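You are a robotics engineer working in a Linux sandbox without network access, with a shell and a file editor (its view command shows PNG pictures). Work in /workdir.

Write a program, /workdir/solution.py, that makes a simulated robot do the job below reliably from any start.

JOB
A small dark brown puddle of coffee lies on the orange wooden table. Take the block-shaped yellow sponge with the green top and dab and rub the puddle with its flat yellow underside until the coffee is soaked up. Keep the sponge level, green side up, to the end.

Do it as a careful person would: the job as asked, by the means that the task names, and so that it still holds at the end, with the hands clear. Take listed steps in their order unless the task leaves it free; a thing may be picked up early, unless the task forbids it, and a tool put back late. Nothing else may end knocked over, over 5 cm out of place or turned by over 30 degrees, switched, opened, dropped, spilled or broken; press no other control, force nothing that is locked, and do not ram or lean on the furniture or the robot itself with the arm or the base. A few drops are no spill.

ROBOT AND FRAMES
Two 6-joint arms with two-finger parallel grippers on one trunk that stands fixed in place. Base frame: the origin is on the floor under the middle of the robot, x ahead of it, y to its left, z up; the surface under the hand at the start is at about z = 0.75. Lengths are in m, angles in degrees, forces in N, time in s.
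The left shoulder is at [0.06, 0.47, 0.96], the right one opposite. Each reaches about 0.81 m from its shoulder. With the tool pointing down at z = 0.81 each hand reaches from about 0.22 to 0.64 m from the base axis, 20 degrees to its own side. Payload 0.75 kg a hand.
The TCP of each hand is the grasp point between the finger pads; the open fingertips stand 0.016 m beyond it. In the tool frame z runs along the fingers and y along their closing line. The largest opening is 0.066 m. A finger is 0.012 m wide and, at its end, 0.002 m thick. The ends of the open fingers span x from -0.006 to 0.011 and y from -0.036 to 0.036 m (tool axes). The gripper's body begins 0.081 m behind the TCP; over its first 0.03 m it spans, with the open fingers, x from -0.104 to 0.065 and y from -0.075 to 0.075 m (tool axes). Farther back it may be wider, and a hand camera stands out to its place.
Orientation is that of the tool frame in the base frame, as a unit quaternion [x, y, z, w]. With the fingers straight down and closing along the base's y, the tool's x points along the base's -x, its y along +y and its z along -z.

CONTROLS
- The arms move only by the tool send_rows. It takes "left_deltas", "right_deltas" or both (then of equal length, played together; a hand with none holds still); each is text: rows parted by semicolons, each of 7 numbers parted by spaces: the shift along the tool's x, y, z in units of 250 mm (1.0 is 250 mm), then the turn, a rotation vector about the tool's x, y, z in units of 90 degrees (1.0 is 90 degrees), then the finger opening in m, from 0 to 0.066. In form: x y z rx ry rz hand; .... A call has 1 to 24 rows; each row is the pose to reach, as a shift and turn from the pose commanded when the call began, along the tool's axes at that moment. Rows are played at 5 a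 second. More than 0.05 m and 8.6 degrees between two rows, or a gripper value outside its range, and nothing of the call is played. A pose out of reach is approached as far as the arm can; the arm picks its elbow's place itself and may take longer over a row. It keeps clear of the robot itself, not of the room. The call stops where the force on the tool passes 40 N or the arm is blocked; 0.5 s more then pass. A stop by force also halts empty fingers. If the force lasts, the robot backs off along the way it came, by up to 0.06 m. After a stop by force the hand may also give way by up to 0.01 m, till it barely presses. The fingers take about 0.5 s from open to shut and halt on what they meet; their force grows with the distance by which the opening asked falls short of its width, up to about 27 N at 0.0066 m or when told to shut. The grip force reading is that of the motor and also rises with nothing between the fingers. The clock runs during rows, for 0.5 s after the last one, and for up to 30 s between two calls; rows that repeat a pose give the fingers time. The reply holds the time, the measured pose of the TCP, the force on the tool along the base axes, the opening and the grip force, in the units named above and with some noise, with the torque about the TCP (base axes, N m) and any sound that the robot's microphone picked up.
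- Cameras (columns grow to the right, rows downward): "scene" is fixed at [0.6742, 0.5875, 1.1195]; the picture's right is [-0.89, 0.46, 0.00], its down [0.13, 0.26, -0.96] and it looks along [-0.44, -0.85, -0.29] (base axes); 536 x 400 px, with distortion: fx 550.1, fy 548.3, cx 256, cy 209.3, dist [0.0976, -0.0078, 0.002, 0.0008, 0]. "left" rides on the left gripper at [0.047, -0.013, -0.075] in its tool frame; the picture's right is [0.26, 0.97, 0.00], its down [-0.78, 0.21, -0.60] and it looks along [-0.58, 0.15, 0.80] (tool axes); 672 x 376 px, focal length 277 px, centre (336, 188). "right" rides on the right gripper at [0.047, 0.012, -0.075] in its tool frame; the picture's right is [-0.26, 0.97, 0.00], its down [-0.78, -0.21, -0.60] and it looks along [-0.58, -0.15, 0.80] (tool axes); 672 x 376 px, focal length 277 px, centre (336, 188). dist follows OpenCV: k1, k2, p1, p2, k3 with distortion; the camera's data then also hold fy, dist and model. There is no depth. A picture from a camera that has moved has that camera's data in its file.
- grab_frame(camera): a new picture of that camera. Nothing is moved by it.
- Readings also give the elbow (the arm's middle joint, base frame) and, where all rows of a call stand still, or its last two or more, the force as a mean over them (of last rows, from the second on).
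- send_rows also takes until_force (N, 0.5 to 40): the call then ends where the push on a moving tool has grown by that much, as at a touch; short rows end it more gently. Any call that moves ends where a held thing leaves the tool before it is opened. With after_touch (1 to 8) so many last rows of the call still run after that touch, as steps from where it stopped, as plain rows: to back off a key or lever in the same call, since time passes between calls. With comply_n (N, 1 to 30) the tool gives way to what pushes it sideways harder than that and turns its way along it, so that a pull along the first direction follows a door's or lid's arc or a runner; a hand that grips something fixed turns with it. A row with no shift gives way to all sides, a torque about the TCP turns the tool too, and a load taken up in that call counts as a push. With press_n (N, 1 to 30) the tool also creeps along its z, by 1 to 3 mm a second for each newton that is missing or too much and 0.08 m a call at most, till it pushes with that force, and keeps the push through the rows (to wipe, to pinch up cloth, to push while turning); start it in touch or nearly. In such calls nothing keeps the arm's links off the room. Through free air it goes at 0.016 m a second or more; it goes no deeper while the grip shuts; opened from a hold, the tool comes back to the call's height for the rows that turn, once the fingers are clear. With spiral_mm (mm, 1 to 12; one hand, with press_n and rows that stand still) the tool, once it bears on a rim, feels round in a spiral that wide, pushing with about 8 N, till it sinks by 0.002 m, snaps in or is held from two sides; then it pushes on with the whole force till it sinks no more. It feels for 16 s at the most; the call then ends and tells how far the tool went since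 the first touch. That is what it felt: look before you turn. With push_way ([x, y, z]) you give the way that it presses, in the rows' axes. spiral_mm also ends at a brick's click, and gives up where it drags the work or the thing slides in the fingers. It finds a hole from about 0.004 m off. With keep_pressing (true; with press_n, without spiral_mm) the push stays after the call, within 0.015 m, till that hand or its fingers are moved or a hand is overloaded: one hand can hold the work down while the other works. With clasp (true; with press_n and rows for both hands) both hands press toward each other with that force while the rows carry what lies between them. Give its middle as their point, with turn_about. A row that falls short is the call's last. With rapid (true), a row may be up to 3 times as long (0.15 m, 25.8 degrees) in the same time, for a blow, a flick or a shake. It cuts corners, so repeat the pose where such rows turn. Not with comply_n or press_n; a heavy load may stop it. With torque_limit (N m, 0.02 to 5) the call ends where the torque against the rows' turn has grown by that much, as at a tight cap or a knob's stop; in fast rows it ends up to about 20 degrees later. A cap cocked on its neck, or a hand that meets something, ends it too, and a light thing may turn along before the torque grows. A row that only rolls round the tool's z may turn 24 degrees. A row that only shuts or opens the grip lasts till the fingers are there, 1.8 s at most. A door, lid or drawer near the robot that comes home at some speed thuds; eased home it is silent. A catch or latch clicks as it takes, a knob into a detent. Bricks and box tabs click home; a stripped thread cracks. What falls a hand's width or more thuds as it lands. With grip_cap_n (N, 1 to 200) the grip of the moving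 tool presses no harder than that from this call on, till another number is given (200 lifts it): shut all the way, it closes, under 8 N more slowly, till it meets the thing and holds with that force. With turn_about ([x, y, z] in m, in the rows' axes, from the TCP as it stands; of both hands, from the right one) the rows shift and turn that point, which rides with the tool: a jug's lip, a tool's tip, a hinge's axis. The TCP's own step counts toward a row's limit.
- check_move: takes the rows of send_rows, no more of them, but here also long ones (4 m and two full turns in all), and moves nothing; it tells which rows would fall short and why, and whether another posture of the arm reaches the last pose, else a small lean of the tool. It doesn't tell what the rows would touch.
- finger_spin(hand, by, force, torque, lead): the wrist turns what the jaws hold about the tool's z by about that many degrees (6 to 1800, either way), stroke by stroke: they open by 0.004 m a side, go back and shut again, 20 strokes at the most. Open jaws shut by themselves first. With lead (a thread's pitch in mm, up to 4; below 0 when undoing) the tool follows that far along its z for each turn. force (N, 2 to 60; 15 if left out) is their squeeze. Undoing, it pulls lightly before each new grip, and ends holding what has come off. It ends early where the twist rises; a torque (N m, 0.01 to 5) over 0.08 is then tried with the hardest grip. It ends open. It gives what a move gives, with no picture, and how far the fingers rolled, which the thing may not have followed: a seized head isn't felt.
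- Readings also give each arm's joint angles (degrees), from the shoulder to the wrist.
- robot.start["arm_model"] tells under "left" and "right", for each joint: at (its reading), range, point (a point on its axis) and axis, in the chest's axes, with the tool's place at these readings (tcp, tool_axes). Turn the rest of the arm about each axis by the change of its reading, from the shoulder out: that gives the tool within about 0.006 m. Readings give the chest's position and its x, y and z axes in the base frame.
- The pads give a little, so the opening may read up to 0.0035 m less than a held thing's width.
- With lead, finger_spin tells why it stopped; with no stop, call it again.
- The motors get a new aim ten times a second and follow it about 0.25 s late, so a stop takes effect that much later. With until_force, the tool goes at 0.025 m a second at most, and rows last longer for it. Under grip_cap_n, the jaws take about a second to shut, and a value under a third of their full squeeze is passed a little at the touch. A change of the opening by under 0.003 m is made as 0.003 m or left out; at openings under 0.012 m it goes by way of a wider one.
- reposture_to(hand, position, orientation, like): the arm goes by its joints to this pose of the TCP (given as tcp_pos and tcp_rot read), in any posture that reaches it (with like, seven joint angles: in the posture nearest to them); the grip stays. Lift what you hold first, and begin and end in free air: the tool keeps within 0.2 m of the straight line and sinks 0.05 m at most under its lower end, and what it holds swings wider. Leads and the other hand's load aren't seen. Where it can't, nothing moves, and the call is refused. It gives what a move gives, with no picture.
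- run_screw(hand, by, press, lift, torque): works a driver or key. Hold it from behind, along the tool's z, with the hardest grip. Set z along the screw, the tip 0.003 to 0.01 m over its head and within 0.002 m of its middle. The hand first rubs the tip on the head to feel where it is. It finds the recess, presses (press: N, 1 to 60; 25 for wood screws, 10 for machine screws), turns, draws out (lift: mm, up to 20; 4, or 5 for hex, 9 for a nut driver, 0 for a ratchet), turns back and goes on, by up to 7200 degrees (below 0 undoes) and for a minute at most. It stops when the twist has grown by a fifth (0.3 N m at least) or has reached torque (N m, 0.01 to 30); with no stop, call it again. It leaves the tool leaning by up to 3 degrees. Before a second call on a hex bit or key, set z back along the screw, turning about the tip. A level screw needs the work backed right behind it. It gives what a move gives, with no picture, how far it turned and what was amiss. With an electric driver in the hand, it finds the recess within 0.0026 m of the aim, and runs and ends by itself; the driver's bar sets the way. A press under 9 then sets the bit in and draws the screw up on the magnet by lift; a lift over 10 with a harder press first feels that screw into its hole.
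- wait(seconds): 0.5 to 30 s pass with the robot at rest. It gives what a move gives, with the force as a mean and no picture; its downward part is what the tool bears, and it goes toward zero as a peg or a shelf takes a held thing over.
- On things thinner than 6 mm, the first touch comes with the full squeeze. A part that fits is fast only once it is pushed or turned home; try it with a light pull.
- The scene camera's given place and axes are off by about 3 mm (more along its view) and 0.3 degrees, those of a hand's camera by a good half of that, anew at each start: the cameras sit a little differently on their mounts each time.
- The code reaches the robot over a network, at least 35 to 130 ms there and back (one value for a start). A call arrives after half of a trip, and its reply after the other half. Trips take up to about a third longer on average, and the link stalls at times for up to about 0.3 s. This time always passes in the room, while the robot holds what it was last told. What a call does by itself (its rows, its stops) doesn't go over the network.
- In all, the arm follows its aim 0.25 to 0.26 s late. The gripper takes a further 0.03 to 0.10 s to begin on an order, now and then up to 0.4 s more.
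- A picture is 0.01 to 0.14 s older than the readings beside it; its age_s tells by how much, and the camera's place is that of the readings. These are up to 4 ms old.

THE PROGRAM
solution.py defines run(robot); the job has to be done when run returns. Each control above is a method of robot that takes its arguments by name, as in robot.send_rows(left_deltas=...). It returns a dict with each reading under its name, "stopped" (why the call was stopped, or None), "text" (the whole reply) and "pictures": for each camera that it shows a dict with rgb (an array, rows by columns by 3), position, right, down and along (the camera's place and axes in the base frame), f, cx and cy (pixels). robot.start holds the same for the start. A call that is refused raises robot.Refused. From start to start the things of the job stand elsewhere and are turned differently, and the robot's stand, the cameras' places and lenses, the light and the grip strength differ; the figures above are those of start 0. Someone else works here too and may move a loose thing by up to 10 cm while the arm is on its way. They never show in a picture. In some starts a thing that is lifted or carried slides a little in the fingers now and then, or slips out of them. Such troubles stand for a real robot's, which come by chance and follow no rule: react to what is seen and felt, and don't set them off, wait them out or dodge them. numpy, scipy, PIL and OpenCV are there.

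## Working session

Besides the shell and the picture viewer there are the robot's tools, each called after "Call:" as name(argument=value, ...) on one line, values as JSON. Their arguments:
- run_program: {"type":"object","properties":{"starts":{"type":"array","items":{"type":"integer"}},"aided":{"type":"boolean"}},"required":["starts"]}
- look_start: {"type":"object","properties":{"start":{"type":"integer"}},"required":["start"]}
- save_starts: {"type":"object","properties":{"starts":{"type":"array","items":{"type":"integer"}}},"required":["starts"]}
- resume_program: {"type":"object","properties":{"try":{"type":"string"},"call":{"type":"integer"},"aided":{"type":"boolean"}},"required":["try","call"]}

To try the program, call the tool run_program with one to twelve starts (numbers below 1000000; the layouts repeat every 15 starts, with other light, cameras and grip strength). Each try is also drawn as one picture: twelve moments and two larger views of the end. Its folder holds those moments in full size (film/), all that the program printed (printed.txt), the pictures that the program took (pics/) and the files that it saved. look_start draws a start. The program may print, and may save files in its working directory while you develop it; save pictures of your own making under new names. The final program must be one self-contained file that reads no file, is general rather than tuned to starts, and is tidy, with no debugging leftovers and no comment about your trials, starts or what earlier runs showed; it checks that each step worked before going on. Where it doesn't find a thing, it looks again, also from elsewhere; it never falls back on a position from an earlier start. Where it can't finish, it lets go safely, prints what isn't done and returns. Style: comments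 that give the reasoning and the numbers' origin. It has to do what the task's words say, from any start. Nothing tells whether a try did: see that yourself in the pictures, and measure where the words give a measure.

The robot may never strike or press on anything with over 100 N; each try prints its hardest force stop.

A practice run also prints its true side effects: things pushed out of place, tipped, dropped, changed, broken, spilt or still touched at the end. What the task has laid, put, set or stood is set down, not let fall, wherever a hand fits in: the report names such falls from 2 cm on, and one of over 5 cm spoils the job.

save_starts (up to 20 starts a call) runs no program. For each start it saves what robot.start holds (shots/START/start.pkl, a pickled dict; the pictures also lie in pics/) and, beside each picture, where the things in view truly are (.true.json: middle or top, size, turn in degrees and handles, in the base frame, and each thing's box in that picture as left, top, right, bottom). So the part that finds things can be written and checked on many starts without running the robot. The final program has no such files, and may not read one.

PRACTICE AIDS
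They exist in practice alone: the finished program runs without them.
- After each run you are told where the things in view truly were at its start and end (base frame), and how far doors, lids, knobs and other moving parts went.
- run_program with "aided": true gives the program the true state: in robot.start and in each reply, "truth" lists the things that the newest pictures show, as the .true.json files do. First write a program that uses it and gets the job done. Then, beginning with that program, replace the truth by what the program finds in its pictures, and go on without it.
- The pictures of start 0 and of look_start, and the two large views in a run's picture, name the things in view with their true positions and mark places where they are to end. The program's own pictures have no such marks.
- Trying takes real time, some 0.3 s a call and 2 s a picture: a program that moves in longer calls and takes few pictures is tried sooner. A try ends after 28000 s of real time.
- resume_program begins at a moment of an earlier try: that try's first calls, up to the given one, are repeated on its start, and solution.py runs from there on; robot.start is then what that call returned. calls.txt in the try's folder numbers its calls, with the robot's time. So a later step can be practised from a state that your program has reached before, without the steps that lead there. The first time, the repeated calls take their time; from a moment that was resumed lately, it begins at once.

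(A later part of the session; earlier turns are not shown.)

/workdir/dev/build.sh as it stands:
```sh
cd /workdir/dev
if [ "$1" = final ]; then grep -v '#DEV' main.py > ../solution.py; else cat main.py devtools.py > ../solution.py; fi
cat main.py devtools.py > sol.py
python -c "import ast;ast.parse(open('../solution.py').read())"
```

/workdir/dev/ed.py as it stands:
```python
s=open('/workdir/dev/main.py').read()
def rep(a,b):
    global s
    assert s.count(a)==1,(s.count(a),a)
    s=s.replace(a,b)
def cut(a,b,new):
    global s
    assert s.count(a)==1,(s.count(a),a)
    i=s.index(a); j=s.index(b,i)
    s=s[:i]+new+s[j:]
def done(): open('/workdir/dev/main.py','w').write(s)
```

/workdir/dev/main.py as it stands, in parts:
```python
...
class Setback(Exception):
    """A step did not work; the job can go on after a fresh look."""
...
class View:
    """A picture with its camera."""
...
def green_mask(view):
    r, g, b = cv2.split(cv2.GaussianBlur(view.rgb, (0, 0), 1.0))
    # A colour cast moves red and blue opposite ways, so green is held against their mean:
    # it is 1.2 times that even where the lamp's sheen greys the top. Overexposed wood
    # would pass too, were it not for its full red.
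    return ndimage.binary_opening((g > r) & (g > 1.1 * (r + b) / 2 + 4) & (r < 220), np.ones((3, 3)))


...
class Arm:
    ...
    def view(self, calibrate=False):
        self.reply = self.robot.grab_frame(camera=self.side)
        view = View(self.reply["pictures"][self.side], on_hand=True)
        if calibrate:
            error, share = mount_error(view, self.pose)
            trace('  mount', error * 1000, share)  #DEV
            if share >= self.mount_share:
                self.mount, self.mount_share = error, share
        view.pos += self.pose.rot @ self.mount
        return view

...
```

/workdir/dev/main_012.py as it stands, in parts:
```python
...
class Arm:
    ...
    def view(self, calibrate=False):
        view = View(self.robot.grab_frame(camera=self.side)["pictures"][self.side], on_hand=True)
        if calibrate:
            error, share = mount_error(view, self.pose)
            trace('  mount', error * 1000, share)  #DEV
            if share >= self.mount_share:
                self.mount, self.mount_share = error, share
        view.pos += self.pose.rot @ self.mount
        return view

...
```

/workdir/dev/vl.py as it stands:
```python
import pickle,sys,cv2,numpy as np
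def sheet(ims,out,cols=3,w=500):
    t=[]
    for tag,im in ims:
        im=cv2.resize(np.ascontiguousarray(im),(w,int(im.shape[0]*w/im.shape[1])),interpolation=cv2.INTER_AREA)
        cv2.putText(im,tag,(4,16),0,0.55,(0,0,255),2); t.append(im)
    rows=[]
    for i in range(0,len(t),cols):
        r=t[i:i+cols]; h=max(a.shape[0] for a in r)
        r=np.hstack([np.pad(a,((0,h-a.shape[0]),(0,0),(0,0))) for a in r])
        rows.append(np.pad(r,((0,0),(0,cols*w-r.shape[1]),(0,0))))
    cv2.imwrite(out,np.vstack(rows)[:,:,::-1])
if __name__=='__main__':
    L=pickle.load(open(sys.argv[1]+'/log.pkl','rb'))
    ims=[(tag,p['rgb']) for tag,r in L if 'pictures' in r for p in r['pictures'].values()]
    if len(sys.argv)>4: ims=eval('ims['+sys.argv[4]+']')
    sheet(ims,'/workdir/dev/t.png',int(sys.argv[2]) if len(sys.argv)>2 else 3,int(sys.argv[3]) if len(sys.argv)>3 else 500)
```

```bash
cd /workdir; sed -n 636,715p dev/main.py; cat dev/flag.py; cat dev/chk.py; cat dev/e10.py
```

```text
        if not self.feels_grip:
            raise Setback("the fingers closed on nothing")
        self.hold = self.sponge.inverse() @ self.pose
        self.carry([self.held.pos], self.held.heading, CARRY, step=0.01)

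    @property
    def held(self):
        return self.pose @ self.hold.inverse()

    def flat_at(self, xy, heading, height):
        """The sponge's pose in this arm's readings when it is level over xy. What the readings
        are off by lies mostly in the shoulder and elbow, so it turns along with the arm."""
        swing = self.bearing(xy) - self.bearing(self.sponge.pos)
        rot = turn("z", swing) @ self.sponge.rot @ turn("z", heading - self.sponge.heading - swing)
        return Pose([*xy[:2], self.sponge.pos[2] + height], rot)

    def check_hold(self, look):
        """Whether the sponge is still felt and, with look, sits in the fingers as it did."""
        outline = green_mask(self.view()) if look else self.outline
        if not self.feels_grip:
            raise Setback("the sponge slipped out of the fingers")
        if look: trace('  HELD', outline.sum(), round((outline & self.outline).sum() / (outline | self.outline).sum(), 2))  #DEV
        # The outlines overlap by over 0.9 in a firm hold; 0.75 is a slide of about 10 mm.
        if (outline & self.outline).sum() < 0.75 * (outline | self.outline).sum():
            # It may hang lower by up to DEPTH. Reckoning with half of that, it can be
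            # set down without a fall or a hard push.
            self.outline, self.hold = outline, self.hold + np.r_[0, 0, DEPTH / 2, 0, 0, 0]
            raise Setback("the sponge has slid in the fingers")

    def carry(self, places, heading, height, step=0.02):
        """Moves the held sponge through places, its underside at height over the table.
        Without a heading it points away from the shoulder."""
        for _ in range(10):
            goals = [self.flat_at(xy, self.bearing(xy) if heading is None else heading, height) for xy in places]
            try:
                self.go(*(goal @ self.hold for goal in goals), step=step, learn=height > 0)
            except LostTouch:
                # With foam this also comes while it is still held: look, and if so go on from here.
                self.check_hold(look=True)
                places = places[np.argmin([np.linalg.norm(goal.pos - self.held.pos) for goal in goals]):]
            else:
                self.check_hold(look=height >= HOP)
                return
        raise Setback("the hold on the sponge is unsteady")

    def lower(self, xy, heading, press):
        """Down on the table at xy. The stop on the way learns the sag for a move downward."""
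        self.carry([xy], heading, 0.006, step=0.01)
        self.carry([xy], heading, -press, step=0.004)

    def rub(self, strokes, press):
        """Down on the table, along each stroke (a list of places), and up. With one place, it is a dab."""
        self.carry(strokes[0][:1], None, HOP)
        self.lower(strokes[0][0], None, press)
        for stroke in strokes:
            self.carry(stroke, None, -press, step=0.007)
        self.carry(strokes[-1][-1:], None, HOP, step=0.01)

    def let_go(self):
        """From any state to open fingers, clear of the sponge."""
        if self.hold:
            if self.feels_grip:
                self.lower(self.held.pos, self.held.heading, 0.001)
            self.sponge, self.hold = self.flat_at(self.held.pos, self.held.heading, 0), None
        if self.opening < OPEN:
            self.open_wide()
        if self.sponge:
            self.withdraw()
            self.sponge = None
        if self.pose.pos[2] < TABLE_Z + 0.1:
            self.go(Pose([*self.pose.pos[:2], TABLE_Z + 0.11], self.pose.rot), step=0.015, learn=False)

    def withdraw(self):
        """Gets the open fingers off the sponge. It is so light that it follows the least friction, and
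        a fingertip drawn up past its rim can hook it. So they slide off its end, a little downhill,
        which presses it on the table; and the hand rises only once both tips are seen to be clear."""
        flat, place = self.sponge, None
        for _ in range(8):
            seen = locate_sponge(self.view(), self.sponge, 0.25, slant=30) or self.sponge
            trace_tips(self, seen)  #DEV
"""One line per try, with anything unusual."""
import sys,re,json,glob,numpy as np
for run in sys.argv[1:]:
    L=open(run+'/out.txt').read().split('\n'); s=run.rstrip('/').split('start')[-1]
    plans=[l for l in L if l.startswith('PLAN')]
    P=[(l.split()[1][0],np.array(re.search(r'\[(.*?)\]',l).group(1).split(),float)[:2]) for l in plans]
    moved=''
    for f in glob.glob(f'/workdir/shots/{s}/pics/000_*.true.json'):
        d=json.load(open(f)); d=d if isinstance(d,list) else d['things']
        for t in d:
            if t['name']=='sponge' and P: moved=f"off {np.linalg.norm(P[0][1]-t['centre'][:2])*1000:.0f}"
    F=[np.abs(json.loads(re.search(r'F=(\[.*?\])',l).group(1))) for l in L if ' F=[' in l]
    t=[l for l in L if ' t=' in l][-1].split()[1]
    tilt=max([np.degrees(np.arccos(min(1,float(re.search(r' n \[(.*?)\]',l).group(1).split()[2])))) for l in L if 'TIPS' in l] or [0])
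    print(s,t,moved,'plans',''.join(p[0] for p in P),'Fmax %.0f'%max(np.linalg.norm(f) for f in F),'slant %.0f'%tilt,'unseen',sum('located None' in l for l in L),'putback',sum('PUT BACK' in l for l in L),
          'lanes',[re.search(r'\] (\[.*?\])',l).group(1) for l in L if l.startswith('LANES')][-1:],[l[5:] for l in L if l.startswith('DRY')])
    for l in L:
        if l.startswith('PRINT') and 'is soaked up; the' not in l: print('     ',l[:200])
"""Before/after pictures of the puddle's place, top-down, with the contrast raised."""
import sys,glob,json,sol
from sol import *
from vl import sheet
from PIL import Image
def pic(f):
    d=json.load(open(f[:-4]+'.json')); d['rgb']=np.array(Image.open(f).convert('RGB')); return View(d,'scene' not in f)
def top(v,c,half=0.11,res=0.001):
    a=np.arange(half,-half,-res); G=np.stack(np.meshgrid(c[0]+a,c[1]+a,indexing='ij'),-1)
    px=v.project(np.dstack([G,np.full(G.shape[:2],0.75)])).astype(np.float32)
    return cv2.remap(v.rgb,px,None,cv2.INTER_LINEAR)
ims=[]
for run in sys.argv[1:]:
    fs=sorted(glob.glob(run+'/pics/*.png'))
    fs=[f for f in fs if not f.split('/')[-1].startswith('000')]
    # inspections: a hand picture directly followed by a scene picture, with the camera 0.2-0.3 m up and near the puddle
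    pairs=[(a,b) for a,b in zip(fs,fs[1:]) if 'left' in a and 'scene' in b and int(b.split('/')[-1][:3])==int(a.split('/')[-1][:3])+1]
    v0=pic(pairs[0][0]); p=puddle_in(read_surface(v0)); c=CELLS[p].mean(0)
    name=run.rstrip('/').split('start')[-1]
    ims.append((name,top(v0,c).astype(np.uint8)))
    for f in pairs[-1]:
        im=cv2.GaussianBlur(top(pic(f),c),(0,0),1.0); m=np.median(im[im[...,0]>60],0) if (im[...,0]>60).any() else 0
        if 'left' in f: ims.append(('',im.astype(np.uint8)))
        ims.append(('',np.clip(128+(im-m)*4,0,255).astype(np.uint8)))
sheet(ims,'/workdir/dev/t.png',8 if len(sys.argv)>3 else 4,220 if len(sys.argv)>3 else 400)

def run(robot):
    global DEPTH, SQUEEZED, GRIP_FELT
    job = Job(robot)
    seed = int(robot.start['left_tcp_pos'][0] * 1e4)
    plain = Arm.set_opening
    def ramp(self, opening):
        if opening < 0.055:
            for w in (0.061, 0.056):
                self.opening = w; self.play([self.aim] * 2)
        plain(self, opening)
    try:
        job.find_puddle()
        job.attempt()
        hand = job.wiper
        variants = [(0.022, 0.046), (0.018, 0.046), (0.022, 0.051), (0.018, 0.051)]
        for k in range(8):
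            DEPTH, SQUEEZED = variants[(k + seed) % 4]; GRIP_FELT = 1.5
            Arm.set_opening = ramp if k >= 4 else plain
            try:
                sponge = job.find_sponge() if k == 0 else sponge
                grip = hand.choose_grip(sponge, (25,), lambda t: 0)
                sponge = hand.survey(sponge, grip)
                n0 = len(OUT)
                hand.take(sponge)
                n1 = len(OUT)
                lane = job.lanes()[0]
                hand.carry(lane[4:5], None, CARRY)
                for xy in (lane[4], lane[1], lane[7]): hand.rub([[xy]], 0.007)
                hand.rub([lane, lane[::-1]], 0.007)
                hand.carry([np.array([0.36, -0.03])], None, CARRY)
                hand.let_go()
                T = [l for l in OUT[n0:] if 'TIPS' in l]; i = len([l for l in OUT[n0:n1] if 'TIPS' in l])
                z = lambda l: np.mean([float(p.split(']')[0].split()[2]) for p in l.split('[')[1:3]]).round(1)
                g = [float(l.split(' g=')[1].split()[0]) for l in OUT[n1:] if ' g=' in l and float(l.split(' w=')[1].split()[0]) < 0.055]
                trace('CYCLE', DEPTH, SQUEEZED, 'ramp' if k >= 4 else 'plain', 'close', sum('stopped' in l for l in OUT[n0:n1]), 'wipe', sum('stopped' in l for l in OUT[n1:]),
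                      'z', z(T[i - 1]), z(T[i]), 'looks', len(T) - i, 'g', min(g), max(g), 'iou', min(float(l.split()[2]) for l in OUT[n0:] if 'HELD' in l))
                sponge = locate_sponge(hand.view(), None, 0.3) or job.find_sponge()
                sponge = lying(sponge.pos, sponge.heading)
            except Setback as why:
                print('Setback', DEPTH, SQUEEZED, why)
                job.let_go(); sponge = job.find_sponge()
    finally:
        trace_save()
```

```bash
cd /workdir/dev; python - <<'E'
from ed import *; import ed
rep('''        self.reply = self.robot.grab_frame(camera=self.side)
        view = View(self.reply["pictures"][self.side], on_hand=True)
''','''        view = View(self.robot.grab_frame(camera=self.side)["pictures"][self.side], on_hand=True)
''')
rep('''        outline = green_mask(self.view()) if look else self.outline
        if not self.feels_grip:
            raise Setback("the sponge slipped out of the fingers")
''','''        if not self.feels_grip:
            self.reply = self.robot.wait(seconds=0.5)  # a stop may have caught the fingers on their way
        if not self.feels_grip:
            raise Setback("the sponge slipped out of the fingers")
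        outline = green_mask(self.view()) if look else self.outline
''')
ed.done()
E
sh build.sh; grep -n "left the tool" ../runs/015_start17/out.txt | cut -c1-260 | head -20
```

```text
60:R t=28.8 p=[ 0.408 -0.219  0.775] F=[-1.1, -3.0, 0.9] w=0.0464 g=5.6 q=[37, 33, 0, 101, -4, 47, -13] stopped in row 2 (right hand): the held thing left the tool; the commanded pose is now the measured one 
141:L t=72.2 p=[ 0.317 -0.063  0.779] F=[-1.6, 5.3, 0.8] w=0.0406 g=8.5 q=[64, 46, 0, 78, 3, 31, 0] stopped in row 2 (left hand): the held thing left the tool; the commanded pose is now the measured one 
142:L t=73.1 p=[ 0.317 -0.063  0.78 ] F=[-1.3, 1.8, 0.5] w=0.0474 g=3.9 q=[64, 46, 0, 78, 2, 31, 1] stopped in row 3 (left hand): the held thing left the tool; the commanded pose is now the measured one 
143:L t=73.8 p=[ 0.316 -0.063  0.78 ] F=[-0.6, -0.4, 0.0] w=0.0474 g=4.5 q=[64, 46, 0, 78, 3, 31, 0] stopped in row 2 (left hand): the held thing left the tool; the commanded pose is now the measured one 
144:L t=75.2 p=[ 0.316 -0.062  0.78 ] F=[-3.2, 5.8, 0.3] w=0.0464 g=5.5 q=[64, 46, 0, 78, 3, 31, 0] stopped in row 2 (left hand): the held thing left the tool; the commanded pose is now the measured one 
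145:PRINT Looking again: stopped in row 2 (left hand): the held thing left the tool; the commanded pose is now the measured one
219:L t=113.2 p=[ 0.308 -0.068  0.776] F=[-2.1, 1.9, 0.6] w=0.0474 g=5.6 q=[65, 46, 0, 77, 2, 32, 1] stopped in row 2 (left hand): the held thing left the tool; the commanded pose is now the measured one 
233:L t=126.1 p=[0.406 0.059 0.776] F=[-3.2, 4.9, 0.4] w=0.0464 g=7.5 q=[49, 38, 0, 95, 4, 22, -2] stopped in row 2 (left hand): the held thing left the tool; the commanded pose is now the measured one 
234:PRINT Looking again: stopped in row 2 (left hand): the held thing left the tool; the commanded pose is now the measured one
235:L t=127.7 p=[0.406 0.059 0.779] F=[0.7, 0.4, -0.7] w=0.0474 g=5.3 q=[49, 38, 0, 94, 4, 23, -2] stopped in row 4 (left hand): the held thing left the tool; the commanded pose is now the measured one 
236:PRINT Letting go again: stopped in row 4 (left hand): the held thing left the tool; the commanded pose is now the measured one
239:L t=132.4 p=[0.406 0.06  0.776] F=[-2.5, 4.1, 1.0] w=0.0448 g=6.3 q=[49, 38, 0, 95, 4, 22, -2] stopped in row 10 (left hand): the held thing left the tool; the commanded pose is now the measured one 
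240:PRINT Letting go again: stopped in row 10 (left hand): the held thing left the tool; the commanded pose is now the measured one
241:L t=134.1 p=[0.406 0.06  0.781] F=[0.8, -0.3, -1.0] w=0.0474 g=5.4 q=[49, 37, 0, 95, 4, 23, -2] stopped in row 4 (left hand): the held thing left the tool; the commanded pose is now the measured one 
242:PRINT Letting go again: stopped in row 4 (left hand): the held thing left the tool; the commanded pose is now the measured one
```

Call:
run_program(starts=[17])

```text
start 17: the program ran to its end; ended at 165 s after 131 calls; force stops 0; side effects: none; picture: runs/017_start17/film.png
truly, at the start (base frame, m): sponge middle [0.394, -0.216, 0.766]; cleaning dish middle [0.34, -0.38, 0.763], turned -180.0 degrees; pliers middle [0.372, -0.53, 0.758], turned -100.0 degrees; front left bare motor middle [0.663, -0.292, 0.771], turned to 0.0 degrees (shut 0.0, open 360.0); toothbrush middle [0.28, -0.53, 0.758], turned -85.0 degrees; anticlockwise spare propeller middle [0.7, -0.526, 0.758], turned -90.0 degrees; bare quadcopter middle [0.716, -0.188, 0.78], turned -162.0 degrees; propeller tray middle [0.7, -0.58, 0.765], turned -180.0 degrees; alcohol bottle middle [0.44, -0.75, 0.824], turned 150.0 degrees; rear left bare motor middle [0.806, -0.246, 0.771], turned to 0.0 degrees (shut 0.0, open 360.0); third head strap link middle [0.67, 0.061, 0.762], turned to -0.0 degrees (shut -60.0, open 60.0); clockwise spare propeller middle [0.7, -0.666, 0.758], turned -90.0 degrees; insulating tape middle [0.58, -0.73, 0.759], turned 180.0 degrees; second head strap link middle [0.683, 0.032, 0.762], turned to -0.0 degrees (shut -60.0, open 60.0); fourth head strap link middle [0.691, 0.087, 0.762], turned to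 -0.0 degrees (shut -60.0, open 60.0)
truly, at the end (base frame, m): sponge middle [0.325, -0.075, 0.766]; cleaning dish middle [0.34, -0.38, 0.763], turned -180.0 degrees; toothbrush middle [0.28, -0.53, 0.758], turned -85.0 degrees; pliers middle [0.372, -0.53, 0.758], turned -100.0 degrees; front right bare motor middle [0.612, -0.134, 0.771], turned to -0.0 degrees (shut 0.0, open 360.0)
truly, parts that move: front left bare motor turns from 0 (shut) to 360 (open) degrees: 0 at the start, 0 to 0 on the way, 0 at the end; rear left bare motor turns from 0 (shut) to 360 (open) degrees: 0 at the start, 0 to 0 on the way, 0 at the end; third head strap link turns from -60 (shut) to 60 (open) degrees: -0 at the start, -0 to -0 on the way, -0 at the end; second head strap link turns from -60 (shut) to 60 (open) degrees: -0 at the start, -0 to -0 on the way, -0 at the end; fourth head strap link turns from -60 (shut) to 60 (open) degrees: -0 at the start, -0 to -0 on the way, -0 at the end; front right bare motor turns from 0 (shut) to 360 (open) degrees: -0 at the start, -0 to -0 on the way, -0 at the end; first head strap link turns from -60 (shut) to 60 (open) degrees: -0 at the start, -0 to -0 on the way, -0 at the end; fifth head strap link turns from -60 (shut) to 60 (open) degrees: -0 at the start, -0 to -0 on the way, -0 at the end
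The coffee is soaked up; the sponge lies level and the hands are clear.
```

```bash
cd /workdir/dev; python flag.py ../runs/017_*; grep -n "left the tool\|HELD\|PRINT" ../runs/017_start17/out.txt | cut -c1-200
```

```text
17 t=164.8 off 4 plans rl Fmax 23 slant 4 unseen 0 putback 0 lanes ['[9, 9]'] ['wet cells 0 seen 1.0']
60:R t=28.9 p=[ 0.407 -0.22   0.773] F=[3.8, 4.0, 0.8] w=0.0474 g=5.0 q=[37, 33, 0, 101, -4, 47, -13] stopped in row 2 (right hand): the held thing left the tool; the commanded pose is now the measure
64:  HELD 54131 0.97
67:  HELD 54151 0.97
144:  HELD 44216 0.91
147:  HELD 43943 0.91
150:  HELD 43668 0.91
159:  HELD 43375 0.91
162:  HELD 43296 0.91
171:  HELD 43322 0.91
174:  HELD 43328 0.91
183:  HELD 43271 0.91
186:  HELD 43011 0.92
199:  HELD 43258 0.92
202:  HELD 43198 0.91
215:  HELD 43409 0.91
218:  HELD 43331 0.91
221:  HELD 43447 0.9
254:PRINT The coffee is soaked up; the sponge lies level and the hands are clear.
```

View /workdir/runs/017_start17/film.png

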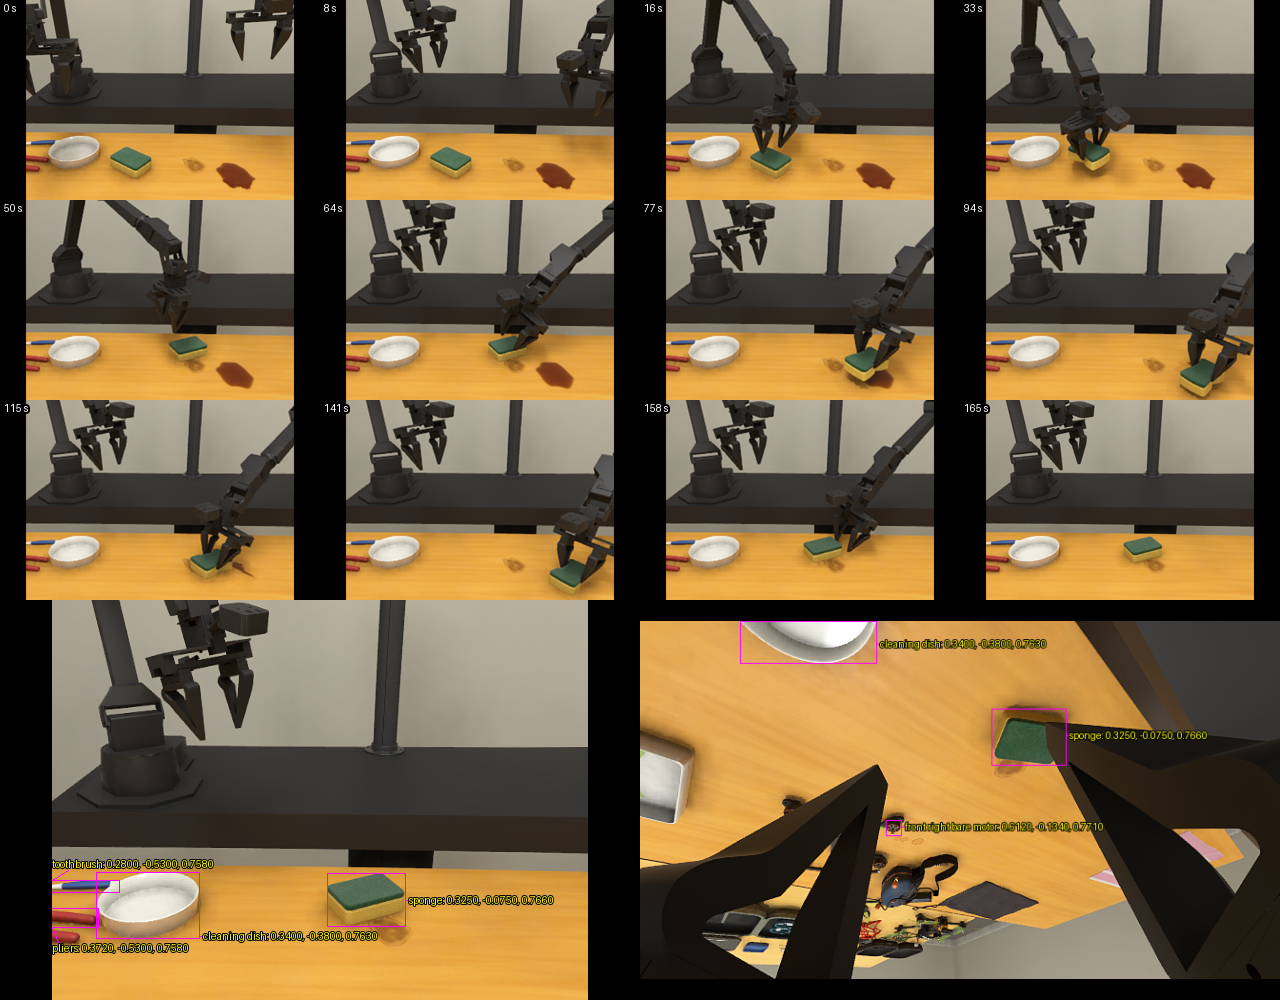

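Call:
run_program(starts=[19,26,27,28,29,30,31,32,33,34,35,36])

```text
start 19: the program ran to its end; ended at 165 s after 137 calls; force stops 0; side effects: none; picture: runs/018_start19/film.png
truly, at the start (base frame, m): sponge middle [0.388, -0.082, 0.766]; cleaning dish middle [0.34, -0.33, 0.763], turned 180.0 degrees; front right bare motor middle [0.612, -0.084, 0.771], turned to -0.0 degrees (shut 0.0, open 360.0); third head strap link middle [0.67, 0.11, 0.762], turned to -0.0 degrees (shut -60.0, open 60.0); fourth head strap link middle [0.691, 0.136, 0.762], turned to -0.0 degrees (shut -60.0, open 60.0); second head strap link middle [0.683, 0.081, 0.762], turned to -0.0 degrees (shut -60.0, open 60.0); pliers middle [0.372, -0.48, 0.758], turned -100.0 degrees; toothbrush middle [0.28, -0.48, 0.758], turned -85.0 degrees; spiral cable wrap middle [0.708, 0.098, 0.756], turned 112.0 degrees; front left bare motor middle [0.663, -0.242, 0.771], turned to 0.0 degrees (shut 0.0, open 360.0); fifth head strap link middle [0.726, 0.143, 0.762], turned to -0.0 degrees (shut -60.0, open 60.0); first head strap link middle [0.709, 0.066, 0.762], turned to -0.0 degrees (shut -60.0, open 60.0)
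truly, at the end (base frame, m): sponge middle [0.393, -0.035, 0.766]; cleaning dish middle [0.34, -0.33, 0.763], turned 180.0 degrees; front left bare motor middle [0.663, -0.242, 0.771], turned to 0.0 degrees (shut 0.0, open 360.0); front right bare motor middle [0.612, -0.084, 0.771], turned to -0.0 degrees (shut 0.0, open 360.0)
truly, parts that move: front right bare motor turns from 0 (shut) to 360 (open) degrees: -0 at the start, -0 to -0 on the way, -0 at the end; third head strap link turns from -60 (shut) to 60 (open) degrees: -0 at the start, -0 to -0 on the way, -0 at the end; fourth head strap link turns from -60 (shut) to 60 (open) degrees: -0 at the start, -0 to -0 on the way, -0 at the end; second head strap link turns from -60 (shut) to 60 (open) degrees: -0 at the start, -0 to -0 on the way, -0 at the end; front left bare motor turns from 0 (shut) to 360 (open) degrees: 0 at the start, 0 to 0 on the way, 0 at the end; fifth head strap link turns from -60 (shut) to 60 (open) degrees: -0 at the start, -0 to -0 on the way, -0 at the end; first head strap link turns from -60 (shut) to 60 (open) degrees: -0 at the start, -0 to -0 on the way, -0 at the end; sixth head strap link turns from -60 (shut) to 60 (open) degrees: -0 at the start, -0 to -0 on the way, -0 at the end
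The coffee is soaked up; the sponge lies level and the hands are clear.

start 26: the program ran to its end; ended at 190 s after 145 calls; force stops 0; side effects: none; picture: runs/018_start26/film.png
truly, at the start (base frame, m): sponge middle [0.374, -0.104, 0.766]; third head strap link middle [0.67, 0.06, 0.762], turned to -0.0 degrees (shut -60.0, open 60.0); cleaning dish middle [0.34, -0.38, 0.763], turned 180.0 degrees; fourth head strap link middle [0.691, 0.086, 0.762], turned to -0.0 degrees (shut -60.0, open 60.0); second head strap link middle [0.683, 0.031, 0.762], turned to -0.0 degrees (shut -60.0, open 60.0); spiral cable wrap middle [0.708, 0.048, 0.756], turned 112.0 degrees; fifth head strap link middle [0.726, 0.093, 0.762], turned to -0.0 degrees (shut -60.0, open 60.0); front right bare motor middle [0.612, -0.134, 0.771], turned to -0.0 degrees (shut 0.0, open 360.0); first head strap link middle [0.709, 0.016, 0.762], turned to -0.0 degrees (shut -60.0, open 60.0); sixth head strap link middle [0.758, 0.088, 0.762], turned to -0.0 degrees (shut -60.0, open 60.0); seventh head strap link middle [0.788, 0.098, 0.761], turned to -0.0 degrees (shut -60.0, open 60.0)
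truly, at the end (base frame, m): sponge middle [0.313, -0.064, 0.766]; cleaning dish middle [0.34, -0.38, 0.763], turned 180.0 degrees; front right bare motor middle [0.612, -0.134, 0.771], turned to -0.0 degrees (shut 0.0, open 360.0); front left bare motor middle [0.663, -0.292, 0.771], turned to 0.0 degrees (shut 0.0, open 360.0)
truly, parts that move: third head strap link turns from -60 (shut) to 60 (open) degrees: -0 at the start, -0 to -0 on the way, -0 at the end; fourth head strap link turns from -60 (shut) to 60 (open) degrees: -0 at the start, -0 to -0 on the way, -0 at the end; second head strap link turns from -60 (shut) to 60 (open) degrees: -0 at the start, -0 to -0 on the way, -0 at the end; fifth head strap link turns from -60 (shut) to 60 (open) degrees: -0 at the start, -0 to -0 on the way, -0 at the end; front right bare motor turns from 0 (shut) to 360 (open) degrees: -0 at the start, -0 to -0 on the way, -0 at the end; first head strap link turns from -60 (shut) to 60 (open) degrees: -0 at the start, -0 to -0 on the way, -0 at the end; sixth head strap link turns from -60 (shut) to 60 (open) degrees: -0 at the start, -0 to -0 on the way, -0 at the end; seventh head strap link turns from -60 (shut) to 60 (open) degrees: -0 at the start, -0 to -0 on the way, -0 at the end
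The coffee is soaked up; the sponge lies level and the hands are clear.

start 27: the program ran to its end; ended at 169 s after 132 calls; force stops 0; side effects: none; picture: runs/018_start27/film.png
truly, at the start (base frame, m): sponge middle [0.32, -0.197, 0.766]; cleaning dish middle [0.39, -0.38, 0.763], turned 180.0 degrees; pliers middle [0.422, -0.53, 0.758], turned -100.0 degrees; toothbrush middle [0.33, -0.53, 0.758], turned -85.0 degrees; front right bare motor middle [0.662, -0.134, 0.771], turned to -0.0 degrees (shut 0.0, open 360.0); front left bare motor middle [0.713, -0.292, 0.771], turned to 0.0 degrees (shut 0.0, open 360.0); bare quadcopter middle [0.765, -0.188, 0.78], turned -162.0 degrees; third head strap link middle [0.72, 0.06, 0.762], turned to -0.0 degrees (shut -60.0, open 60.0)
truly, at the end (base frame, m): sponge middle [0.357, -0.053, 0.766]; cleaning dish middle [0.39, -0.38, 0.763], turned 180.0 degrees; toothbrush middle [0.33, -0.53, 0.758], turned -85.0 degrees; pliers middle [0.422, -0.53, 0.758], turned -100.0 degrees
truly, parts that move: front right bare motor turns from 0 (shut) to 360 (open) degrees: -0 at the start, -0 to -0 on the way, -0 at the end; front left bare motor turns from 0 (shut) to 360 (open) degrees: 0 at the start, 0 to 0 on the way, 0 at the end; third head strap link turns from -60 (shut) to 60 (open) degrees: -0 at the start, -0 to -0 on the way, -0 at the end; fourth head strap link turns from -60 (shut) to 60 (open) degrees: -0 at the start, -0 to -0 on the way, -0 at the end; second head strap link turns from -60 (shut) to 60 (open) degrees: -0 at the start, -0 to -0 on the way, -0 at the end; first head strap link turns from -60 (shut) to 60 (open) degrees: -0 at the start, -0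 to -0 on the way, -0 at the end; fifth head strap link turns from -60 (shut) to 60 (open) degrees: -0 at the start, -0 to -0 on the way, -0 at the end; sixth head strap link turns from -60 (shut) to 60 (open) degrees: -0 at the start, -0 to -0 on the way, -0 at the end
The coffee is soaked up; the sponge lies level and the hands are clear.

start 28: the program ran to its end; ended at 156 s after 116 calls; force stops 0; side effects: none; picture: runs/018_start28/film.png
truly, at the start (base frame, m): sponge middle [0.401, -0.058, 0.766]; cleaning dish middle [0.34, -0.33, 0.763], turned -180.0 degrees; front right bare motor middle [0.612, -0.084, 0.771], turned to -0.0 degrees (shut 0.0, open 360.0); front left bare motor middle [0.663, -0.242, 0.771], turned to 0.0 degrees (shut 0.0, open 360.0); bare quadcopter middle [0.716, -0.138, 0.78], turned -162.0 degrees
truly, at the end (base frame, m): sponge middle [0.363, -0.048, 0.766]; cleaning dish middle [0.34, -0.33, 0.763], turned -180.0 degrees; toothbrush middle [0.28, -0.48, 0.758], turned -85.0 degrees; pliers middle [0.372, -0.48, 0.758], turned -100.0 degrees; front left bare motor middle [0.663, -0.242, 0.771], turned to 0.0 degrees (shut 0.0, open 360.0); front right bare motor middle [0.612, -0.084, 0.771], turned to -0.0 degrees (shut 0.0, open 360.0)
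truly, parts that move: front right bare motor turns from 0 (shut) to 360 (open) degrees: -0 at the start, -0 to -0 on the way, -0 at the end; front left bare motor turns from 0 (shut) to 360 (open) degrees: 0 at the start, 0 to 0 on the way, 0 at the end; third head strap link turns from -60 (shut) to 60 (open) degrees: -0 at the start, -0 to -0 on the way, -0 at the end; fourth head strap link turns from -60 (shut) to 60 (open) degrees: -0 at the start, -0 to -0 on the way, -0 at the end; second head strap link turns from -60 (shut) to 60 (open) degrees: -0 at the start, -0 to -0 on the way, -0 at the end; fifth head strap link turns from -60 (shut) to 60 (open) degrees: -0 at the start, -0 to -0 on the way, -0 at the end; first head strap link turns from -60 (shut) to 60 (open) degrees: -0 at the start, -0 to -0 on the way, -0 at the end; sixth head strap link turns from -60 (shut) to 60 (open) degrees: -0 at the start, -0 to -0 on the way, -0 at the end
The coffee is soaked up; the sponge lies level and the hands are clear.

start 29: the program ran to its end; ended at 172 s after 138 calls; force stops 0; side effects: none; picture: runs/018_start29/film.png
truly, at the start (base frame, m): sponge middle [0.401, -0.095, 0.766]; cleaning dish middle [0.34, -0.33, 0.763], turned 180.0 degrees; front right bare motor middle [0.612, -0.084, 0.771], turned to -0.0 degrees (shut 0.0, open 360.0); pliers middle [0.372, -0.48, 0.758], turned -100.0 degrees; front left bare motor middle [0.663, -0.242, 0.771], turned to 0.0 degrees (shut 0.0, open 360.0); toothbrush middle [0.28, -0.48, 0.758], turned -85.0 degrees; bare quadcopter middle [0.716, -0.138, 0.78], turned -162.0 degrees; third head strap link middle [0.67, 0.11, 0.762], turned to -0.0 degrees (shut -60.0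, open 60.0); second head strap link middle [0.683, 0.081, 0.762], turned to -0.0 degrees (shut -60.0, open 60.0); fourth head strap link middle [0.691, 0.136, 0.762], turned to -0.0 degrees (shut -60.0, open 60.0); spiral cable wrap middle [0.708, 0.098, 0.756], turned 112.0 degrees; first head strap link middle [0.709, 0.066, 0.762], turned to -0.0 degrees (shut -60.0, open 60.0)
truly, at the end (base frame, m): sponge middle [0.388, -0.04, 0.766]; cleaning dish middle [0.34, -0.33, 0.763], turned 180.0 degrees; toothbrush middle [0.28, -0.48, 0.758], turned -85.0 degrees; front left bare motor middle [0.663, -0.242, 0.771], turned to 0.0 degrees (shut 0.0, open 360.0); front right bare motor middle [0.612, -0.084, 0.771], turned to -0.0 degrees (shut 0.0, open 360.0)
truly, parts that move: front right bare motor turns from 0 (shut) to 360 (open) degrees: -0 at the start, -0 to -0 on the way, -0 at the end; front left bare motor turns from 0 (shut) to 360 (open) degrees: 0 at the start, 0 to 0 on the way, 0 at the end; third head strap link turns from -60 (shut) to 60 (open) degrees: -0 at the start, -0 to -0 on the way, -0 at the end; second head strap link turns from -60 (shut) to 60 (open) degrees: -0 at the start, -0 to -0 on the way, -0 at the end; fourth head strap link turns from -60 (shut) to 60 (open) degrees: -0 at the start, -0 to -0 on the way, -0 at the end; first head strap link turns from -60 (shut) to 60 (open) degrees: -0 at the start, -0 to -0 on the way, -0 at the end; fifth head strap link turns from -60 (shut) to 60 (open) degrees: -0 at the start, -0 to -0 on the way, -0 at the end; sixth head strap link turns from -60 (shut) to 60 (open) degrees: -0 at the start, -0 to -0 on the way, -0 at the end
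The coffee is soaked up; the sponge lies level and the hands are clear.

start 30: the program ran to its end; ended at 186 s after 143 calls; force stops 0; side effects: none; picture: runs/018_start30/film.png
truly, at the start (base frame, m): sponge middle [0.526, -0.132, 0.766]; cleaning dish middle [0.39, -0.33, 0.763], turned -180.0 degrees; pliers middle [0.422, -0.48, 0.758], turned -100.0 degrees; front right bare motor middle [0.662, -0.084, 0.771], turned to -0.0 degrees (shut 0.0, open 360.0); toothbrush middle [0.33, -0.48, 0.758], turned -85.0 degrees; front left bare motor middle [0.713, -0.242, 0.771], turned to 0.0 degrees (shut 0.0, open 360.0); bare quadcopter middle [0.766, -0.138, 0.78], turned -162.0 degrees
truly, at the end (base frame, m): sponge middle [0.401, -0.031, 0.766]; cleaning dish middle [0.39, -0.33, 0.763], turned -180.0 degrees; toothbrush middle [0.33, -0.48, 0.758], turned -85.0 degrees; pliers middle [0.422, -0.48, 0.758], turned -100.0 degrees
truly, parts that move: front right bare motor turns from 0 (shut) to 360 (open) degrees: -0 at the start, -0 to -0 on the way, -0 at the end; front left bare motor turns from 0 (shut) to 360 (open) degrees: 0 at the start, 0 to 0 on the way, 0 at the end; third head strap link turns from -60 (shut) to 60 (open) degrees: -0 at the start, -0 to -0 on the way, -0 at the end; second head strap link turns from -60 (shut) to 60 (open) degrees: -0 at the start, -0 to -0 on the way, -0 at the end; fourth head strap link turns from -60 (shut) to 60 (open) degrees: -0 at the start, -0 to -0 on the way, -0 at the end; first head strap link turns from -60 (shut) to 60 (open) degrees: -0 at the start, -0 to -0 on the way, -0 at the end; fifth head strap link turns from -60 (shut) to 60 (open) degrees: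 -0 at the start, -0 to -0 on the way, -0 at the end; sixth head strap link turns from -60 (shut) to 60 (open) degrees: -0 at the start, -0 to -0 on the way, -0 at the end
The coffee is soaked up; the sponge lies level and the hands are clear.

start 31: the program ran to its end; ended at 176 s after 139 calls; force stops 0; side effects: none; picture: runs/018_start31/film.png
truly, at the start (base frame, m): sponge middle [0.439, -0.136, 0.766]; cleaning dish middle [0.34, -0.33, 0.763], turned 180.0 degrees; front right bare motor middle [0.612, -0.084, 0.771], turned to -0.0 degrees (shut 0.0, open 360.0); front left bare motor middle [0.663, -0.242, 0.771], turned to 0.0 degrees (shut 0.0, open 360.0); pliers middle [0.372, -0.48, 0.758], turned -100.0 degrees; toothbrush middle [0.28, -0.48, 0.758], turned -85.0 degrees; bare quadcopter middle [0.716, -0.138, 0.78], turned -162.0 degrees
truly, at the end (base frame, m): sponge middle [0.384, -0.02, 0.766]; cleaning dish middle [0.34, -0.33, 0.763], turned 180.0 degrees; toothbrush middle [0.28, -0.48, 0.758], turned -85.0 degrees; pliers middle [0.372, -0.48, 0.758], turned -100.0 degrees; front right bare motor middle [0.612, -0.084, 0.771], turned to -0.0 degrees (shut 0.0, open 360.0); front left bare motor middle [0.663, -0.242, 0.771], turned to 0.0 degrees (shut 0.0, open 360.0)
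truly, parts that move: front right bare motor turns from 0 (shut) to 360 (open) degrees: -0 at the start, -0 to -0 on the way, -0 at the end; front left bare motor turns from 0 (shut) to 360 (open) degrees: 0 at the start, 0 to 0 on the way, 0 at the end; third head strap link turns from -60 (shut) to 60 (open) degrees: -0 at the start, -0 to -0 on the way, -0 at the end; fourth head strap link turns from -60 (shut) to 60 (open) degrees: -0 at the start, -0 to -0 on the way, -0 at the end; second head strap link turns from -60 (shut) to 60 (open) degrees: -0 at the start, -0 to -0 on the way, -0 at the end; first head strap link turns from -60 (shut) to 60 (open) degrees: -0 at the start, -0 to -0 on the way, -0 at the end; fifth head strap link turns from -60 (shut) to 60 (open) degrees: -0 at the start, -0 to -0 on the way, -0 at the end; sixth head strap link turns from -60 (shut) to 60 (open) degrees: -0 at the start, -0 to -0 on the way, -0 at the end
The coffee is soaked up; the sponge lies level and the hands are clear.

start 32: the program ran to its end; ended at 166 s after 131 calls; force stops 0; side effects: none; picture: runs/018_start32/film.png
truly, at the start (base frame, m): sponge middle [0.394, -0.216, 0.766]; cleaning dish middle [0.34, -0.38, 0.763], turned 180.0 degrees; pliers middle [0.372, -0.53, 0.758], turned -100.0 degrees; front left bare motor middle [0.663, -0.292, 0.771], turned to 0.0 degrees (shut 0.0, open 360.0); toothbrush middle [0.28, -0.53, 0.758], turned -85.0 degrees; front right bare motor middle [0.612, -0.134, 0.771], turned to -0.0 degrees (shut 0.0, open 360.0); third head strap link middle [0.67, 0.06, 0.762], turned to -0.0 degrees (shut -60.0, open 60.0); second head strap link middle [0.683, 0.031, 0.762], turned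 to -0.0 degrees (shut -60.0, open 60.0); fourth head strap link middle [0.691, 0.086, 0.762], turned to -0.0 degrees (shut -60.0, open 60.0); bare quadcopter middle [0.715, -0.188, 0.78], turned -162.0 degrees; spiral cable wrap middle [0.708, 0.048, 0.756], turned 112.0 degrees; first head strap link middle [0.709, 0.016, 0.762], turned to -0.0 degrees (shut -60.0, open 60.0); anticlockwise spare propeller middle [0.7, -0.526, 0.758], turned -90.0 degrees; fifth head strap link middle [0.726, 0.093, 0.762], turned to -0.0 degrees (shut -60.0, open 60.0)
truly, at the end (base frame, m): sponge middle [0.322, -0.082, 0.766]; cleaning dish middle [0.34, -0.38, 0.763], turned 180.0 degrees; toothbrush middle [0.28, -0.53, 0.758], turned -85.0 degrees; pliers middle [0.372, -0.53, 0.758], turned -100.0 degrees; front right bare motor middle [0.612, -0.134, 0.771], turned to -0.0 degrees (shut 0.0, open 360.0)
truly, parts that move: front left bare motor turns from 0 (shut) to 360 (open) degrees: 0 at the start, 0 to 0 on the way, 0 at the end; front right bare motor turns from 0 (shut) to 360 (open) degrees: -0 at the start, -0 to -0 on the way, -0 at the end; third head strap link turns from -60 (shut) to 60 (open) degrees: -0 at the start, -0 to -0 on the way, -0 at the end; second head strap link turns from -60 (shut) to 60 (open) degrees: -0 at the start, -0 to -0 on the way, -0 at the end; fourth head strap link turns from -60 (shut) to 60 (open) degrees: -0 at the start, -0 to -0 on the way, -0 at the end; first head strap link turns from -60 (shut) to 60 (open) degrees: -0 at the start, -0 to -0 on the way, -0 at the end; fifth head strap link turns from -60 (shut) to 60 (open) degrees: -0 at the start, -0 to -0 on the way, -0 at the end; sixth head strap link turns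 from -60 (shut) to 60 (open) degrees: -0 at the start, -0 to -0 on the way, -0 at the end
The coffee is soaked up; the sponge lies level and the hands are clear.

start 33: the program ran to its end; ended at 171 s after 137 calls; force stops 0; side effects: none; picture: runs/018_start33/film.png
truly, at the start (base frame, m): sponge middle [0.425, -0.207, 0.766]; cleaning dish middle [0.34, -0.33, 0.763], turned 180.0 degrees; pliers middle [0.372, -0.48, 0.758], turned -100.0 degrees; toothbrush middle [0.28, -0.48, 0.758], turned -85.0 degrees; front right bare motor middle [0.612, -0.084, 0.771], turned to -0.0 degrees (shut 0.0, open 360.0); front left bare motor middle [0.663, -0.242, 0.771], turned to 0.0 degrees (shut 0.0, open 360.0); third head strap link middle [0.67, 0.11, 0.762], turned to -0.0 degrees (shut -60.0, open 60.0); second head strap link middle [0.683, 0.081, 0.762], turned to -0.0 degrees (shut -60.0, open 60.0); fourth head strap link middle [0.691, 0.136, 0.762], turned to -0.0 degrees (shut -60.0, open 60.0); bare quadcopter middle [0.716, -0.138, 0.78], turned -162.0 degrees; first head strap link middle [0.709, 0.066, 0.762], turned to -0.0 degrees (shut -60.0, open 60.0); spiral cable wrap middle [0.708, 0.098, 0.756], turned 112.0 degrees
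truly, at the end (base frame, m): sponge middle [0.404, -0.034, 0.766]; cleaning dish middle [0.34, -0.33, 0.763], turned 180.0 degrees; toothbrush middle [0.28, -0.48, 0.758], turned -85.0 degrees; pliers middle [0.372, -0.48, 0.758], turned -100.0 degrees; front left bare motor middle [0.663, -0.242, 0.771], turned to 0.0 degrees (shut 0.0, open 360.0); front right bare motor middle [0.612, -0.084, 0.771], turned to -0.0 degrees (shut 0.0, open 360.0)
truly, parts that move: front right bare motor turns from 0 (shut) to 360 (open) degrees: -0 at the start, -0 to -0 on the way, -0 at the end; front left bare motor turns from 0 (shut) to 360 (open) degrees: 0 at the start, 0 to 0 on the way, 0 at the end; third head strap link turns from -60 (shut) to 60 (open) degrees: -0 at the start, -0 to -0 on the way, -0 at the end; second head strap link turns from -60 (shut) to 60 (open) degrees: -0 at the start, -0 to -0 on the way, -0 at the end; fourth head strap link turns from -60 (shut) to 60 (open) degrees: -0 at the start, -0 to -0 on the way, -0 at the end; first head strap link turns from -60 (shut) to 60 (open) degrees: -0 at the start, -0 to -0 on the way, -0 at the end; fifth head strap link turns from -60 (shut) to 60 (open) degrees: -0 at the start, -0 to -0 on the way, -0 at the end; sixth head strap link turns from -60 (shut) to 60 (open) degrees: -0 at the start, -0 to -0 on the way, -0 at the end
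The coffee is soaked up; the sponge lies level and the hands are clear.

start 34: the program ran to its end; ended at 134 s after 143 calls; force stops 0; side effects: none; picture: runs/018_start34/film.png
truly, at the start (base frame, m): sponge middle [0.388, -0.082, 0.766]; cleaning dish middle [0.34, -0.33, 0.763], turned 180.0 degrees; front right bare motor middle [0.612, -0.084, 0.771], turned to -0.0 degrees (shut 0.0, open 360.0); third head strap link middle [0.67, 0.11, 0.762], turned to -0.0 degrees (shut -60.0, open 60.0)
truly, at the end (base frame, m): sponge middle [0.388, -0.082, 0.766]; front right bare motor middle [0.612, -0.084, 0.771], turned to -0.0 degrees (shut 0.0, open 360.0); cleaning dish middle [0.34, -0.33, 0.763], turned 180.0 degrees; front left bare motor middle [0.663, -0.242, 0.771], turned to 0.0 degrees (shut 0.0, open 360.0); bare quadcopter middle [0.716, -0.138, 0.78], turned -162.0 degrees; second head strap link middle [0.683, 0.081, 0.762], turned to -0.0 degrees (shut -60.0, open 60.0); third head strap link middle [0.67, 0.11, 0.762], turned to -0.0 degrees (shut -60.0, open 60.0); first head strap link middle [0.709, 0.066, 0.762], turned to -0.0 degrees (shut -60.0, open 60.0); rear right bare motor middle [0.754, -0.038, 0.771], turned to -0.0 degrees (shut 0.0, open 360.0); spiral cable wrap middle [0.708, 0.098, 0.756], turned 112.0 degrees; fourth head strap link middle [0.691, 0.136, 0.762], turned to -0.0 degrees (shut -60.0, open 60.0); fifth head strap link middle [0.726, 0.143, 0.762], turned to -0.0 degrees (shut -60.0, open 60.0); rear left bare motor middle [0.806, -0.196, 0.771], turned to 0.0 degrees (shut 0.0, open 360.0); sixth head strap link middle [0.758, 0.138, 0.762], turned to -0.0 degrees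 (shut -60.0, open 60.0)
truly, parts that move: front right bare motor turns from 0 (shut) to 360 (open) degrees: -0 at the start, -0 to -0 on the way, -0 at the end; third head strap link turns from -60 (shut) to 60 (open) degrees: -0 at the start, -0 to -0 on the way, -0 at the end; front left bare motor turns from 0 (shut) to 360 (open) degrees: 0 at the start, 0 to 0 on the way, 0 at the end; fourth head strap link turns from -60 (shut) to 60 (open) degrees: -0 at the start, -0 to -0 on the way, -0 at the end; second head strap link turns from -60 (shut) to 60 (open) degrees: -0 at the start, -0 to -0 on the way, -0 at the end; fifth head strap link turns from -60 (shut) to 60 (open) degrees: -0 at the start, -0 to -0 on the way, -0 at the end; first head strap link turns from -60 (shut) to 60 (open) degrees: -0 at the start, -0 to -0 on the way, -0 at the end; sixth head strap link turns from -60 (shut) to 60 (open) degrees: -0 at the start, -0 to -0 on the way, -0 at the end
Looking again: the sponge has been moved
Looking again: the sponge has been moved
Looking again: the sponge has been moved
Looking again: the sponge has been moved
Looking again: the sponge has been moved
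Looking again: the sponge has been moved
Looking again: the sponge has been moved
Looking again: the sponge has been moved
Looking again: the sponge has been moved
Looking again: the sponge has been moved
Looking again: the sponge has been moved
Looking again: the sponge has been moved
Not done: too many steps went amiss. The coffee is not soaked up.

start 35: the program ran to its end; ended at 159 s after 131 calls; force stops 0; side effects: none; picture: runs/018_start35/film.png
truly, at the start (base frame, m): sponge middle [0.323, -0.173, 0.766]; cleaning dish middle [0.39, -0.38, 0.763], turned 180.0 degrees; pliers middle [0.422, -0.53, 0.758], turned -100.0 degrees; toothbrush middle [0.33, -0.53, 0.758], turned -85.0 degrees; front left bare motor middle [0.713, -0.292, 0.771], turned to 0.0 degrees (shut 0.0, open 360.0); bare quadcopter middle [0.765, -0.188, 0.78], turned -162.0 degrees; third head strap link middle [0.72, 0.06, 0.762], turned to -0.0 degrees (shut -60.0, open 60.0)
truly, at the end (base frame, m): sponge middle [0.387, -0.034, 0.766]; cleaning dish middle [0.39, -0.38, 0.763], turned 180.0 degrees; toothbrush middle [0.33, -0.53, 0.758], turned -85.0 degrees; pliers middle [0.422, -0.53, 0.758], turned -100.0 degrees
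truly, parts that move: front left bare motor turns from 0 (shut) to 360 (open) degrees: 0 at the start, 0 to 0 on the way, 0 at the end; third head strap link turns from -60 (shut) to 60 (open) degrees: -0 at the start, -0 to -0 on the way, -0 at the end; fourth head strap link turns from -60 (shut) to 60 (open) degrees: -0 at the start, -0 to -0 on the way, -0 at the end; second head strap link turns from -60 (shut) to 60 (open) degrees: -0 at the start, -0 to -0 on the way, -0 at the end; fifth head strap link turns from -60 (shut) to 60 (open) degrees: -0 at the start, -0 to -0 on the way, -0 at the end; first head strap link turns from -60 (shut) to 60 (open) degrees: -0 at the start, -0 to -0 on the way, -0 at the end; front right bare motor turns from 0 (shut) to 360 (open) degrees: -0 at the start, -0 to -0 on the way, -0 at the end; sixth head strap link turns from -60 (shut) to 60 (open) degrees: -0 at the start, -0 to -0 on the way, -0 at the end
The coffee is soaked up; the sponge lies level and the hands are clear.

start 36: the program ran to its end; ended at 180 s after 138 calls; force stops 0; side effects: none; picture: runs/018_start36/film.png
truly, at the start (base frame, m): sponge middle [0.526, -0.25, 0.766]; cleaning dish middle [0.39, -0.38, 0.763], turned 180.0 degrees; pliers middle [0.422, -0.53, 0.758], turned -100.0 degrees; toothbrush middle [0.33, -0.53, 0.758], turned -85.0 degrees; front left bare motor middle [0.713, -0.292, 0.771], turned to 0.0 degrees (shut 0.0, open 360.0); front right bare motor middle [0.662, -0.134, 0.771], turned to -0.0 degrees (shut 0.0, open 360.0); lock nut middle [0.7, -0.568, 0.757], turned 180.0 degrees; anticlockwise spare propeller middle [0.75, -0.526, 0.758], turned -90.0 degrees; bare quadcopter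 middle [0.765, -0.188, 0.78], turned -162.0 degrees
truly, at the end (base frame, m): sponge middle [0.383, -0.046, 0.766]; cleaning dish middle [0.39, -0.38, 0.763], turned 180.0 degrees; toothbrush middle [0.33, -0.53, 0.758], turned -85.0 degrees; pliers middle [0.422, -0.53, 0.758], turned -100.0 degrees
truly, parts that move: front left bare motor turns from 0 (shut) to 360 (open) degrees: 0 at the start, 0 to 0 on the way, 0 at the end; front right bare motor turns from 0 (shut) to 360 (open) degrees: -0 at the start, -0 to -0 on the way, -0 at the end; third head strap link turns from -60 (shut) to 60 (open) degrees: -0 at the start, -0 to -0 on the way, -0 at the end; fourth head strap link turns from -60 (shut) to 60 (open) degrees: -0 at the start, -0 to -0 on the way, -0 at the end; second head strap link turns from -60 (shut) to 60 (open) degrees: -0 at the start, -0 to -0 on the way, -0 at the end; fifth head strap link turns from -60 (shut) to 60 (open) degrees: -0 at the start, -0 to -0 on the way, -0 at the end; first head strap link turns from -60 (shut) to 60 (open) degrees: -0 at the start, -0 to -0 on the way, -0 at the end; sixth head strap link turns from -60 (shut) to 60 (open) degrees: -0 at the start, -0 to -0 on the way, -0 at the end
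The coffee is soaked up; the sponge lies level and the hands are clear.
```

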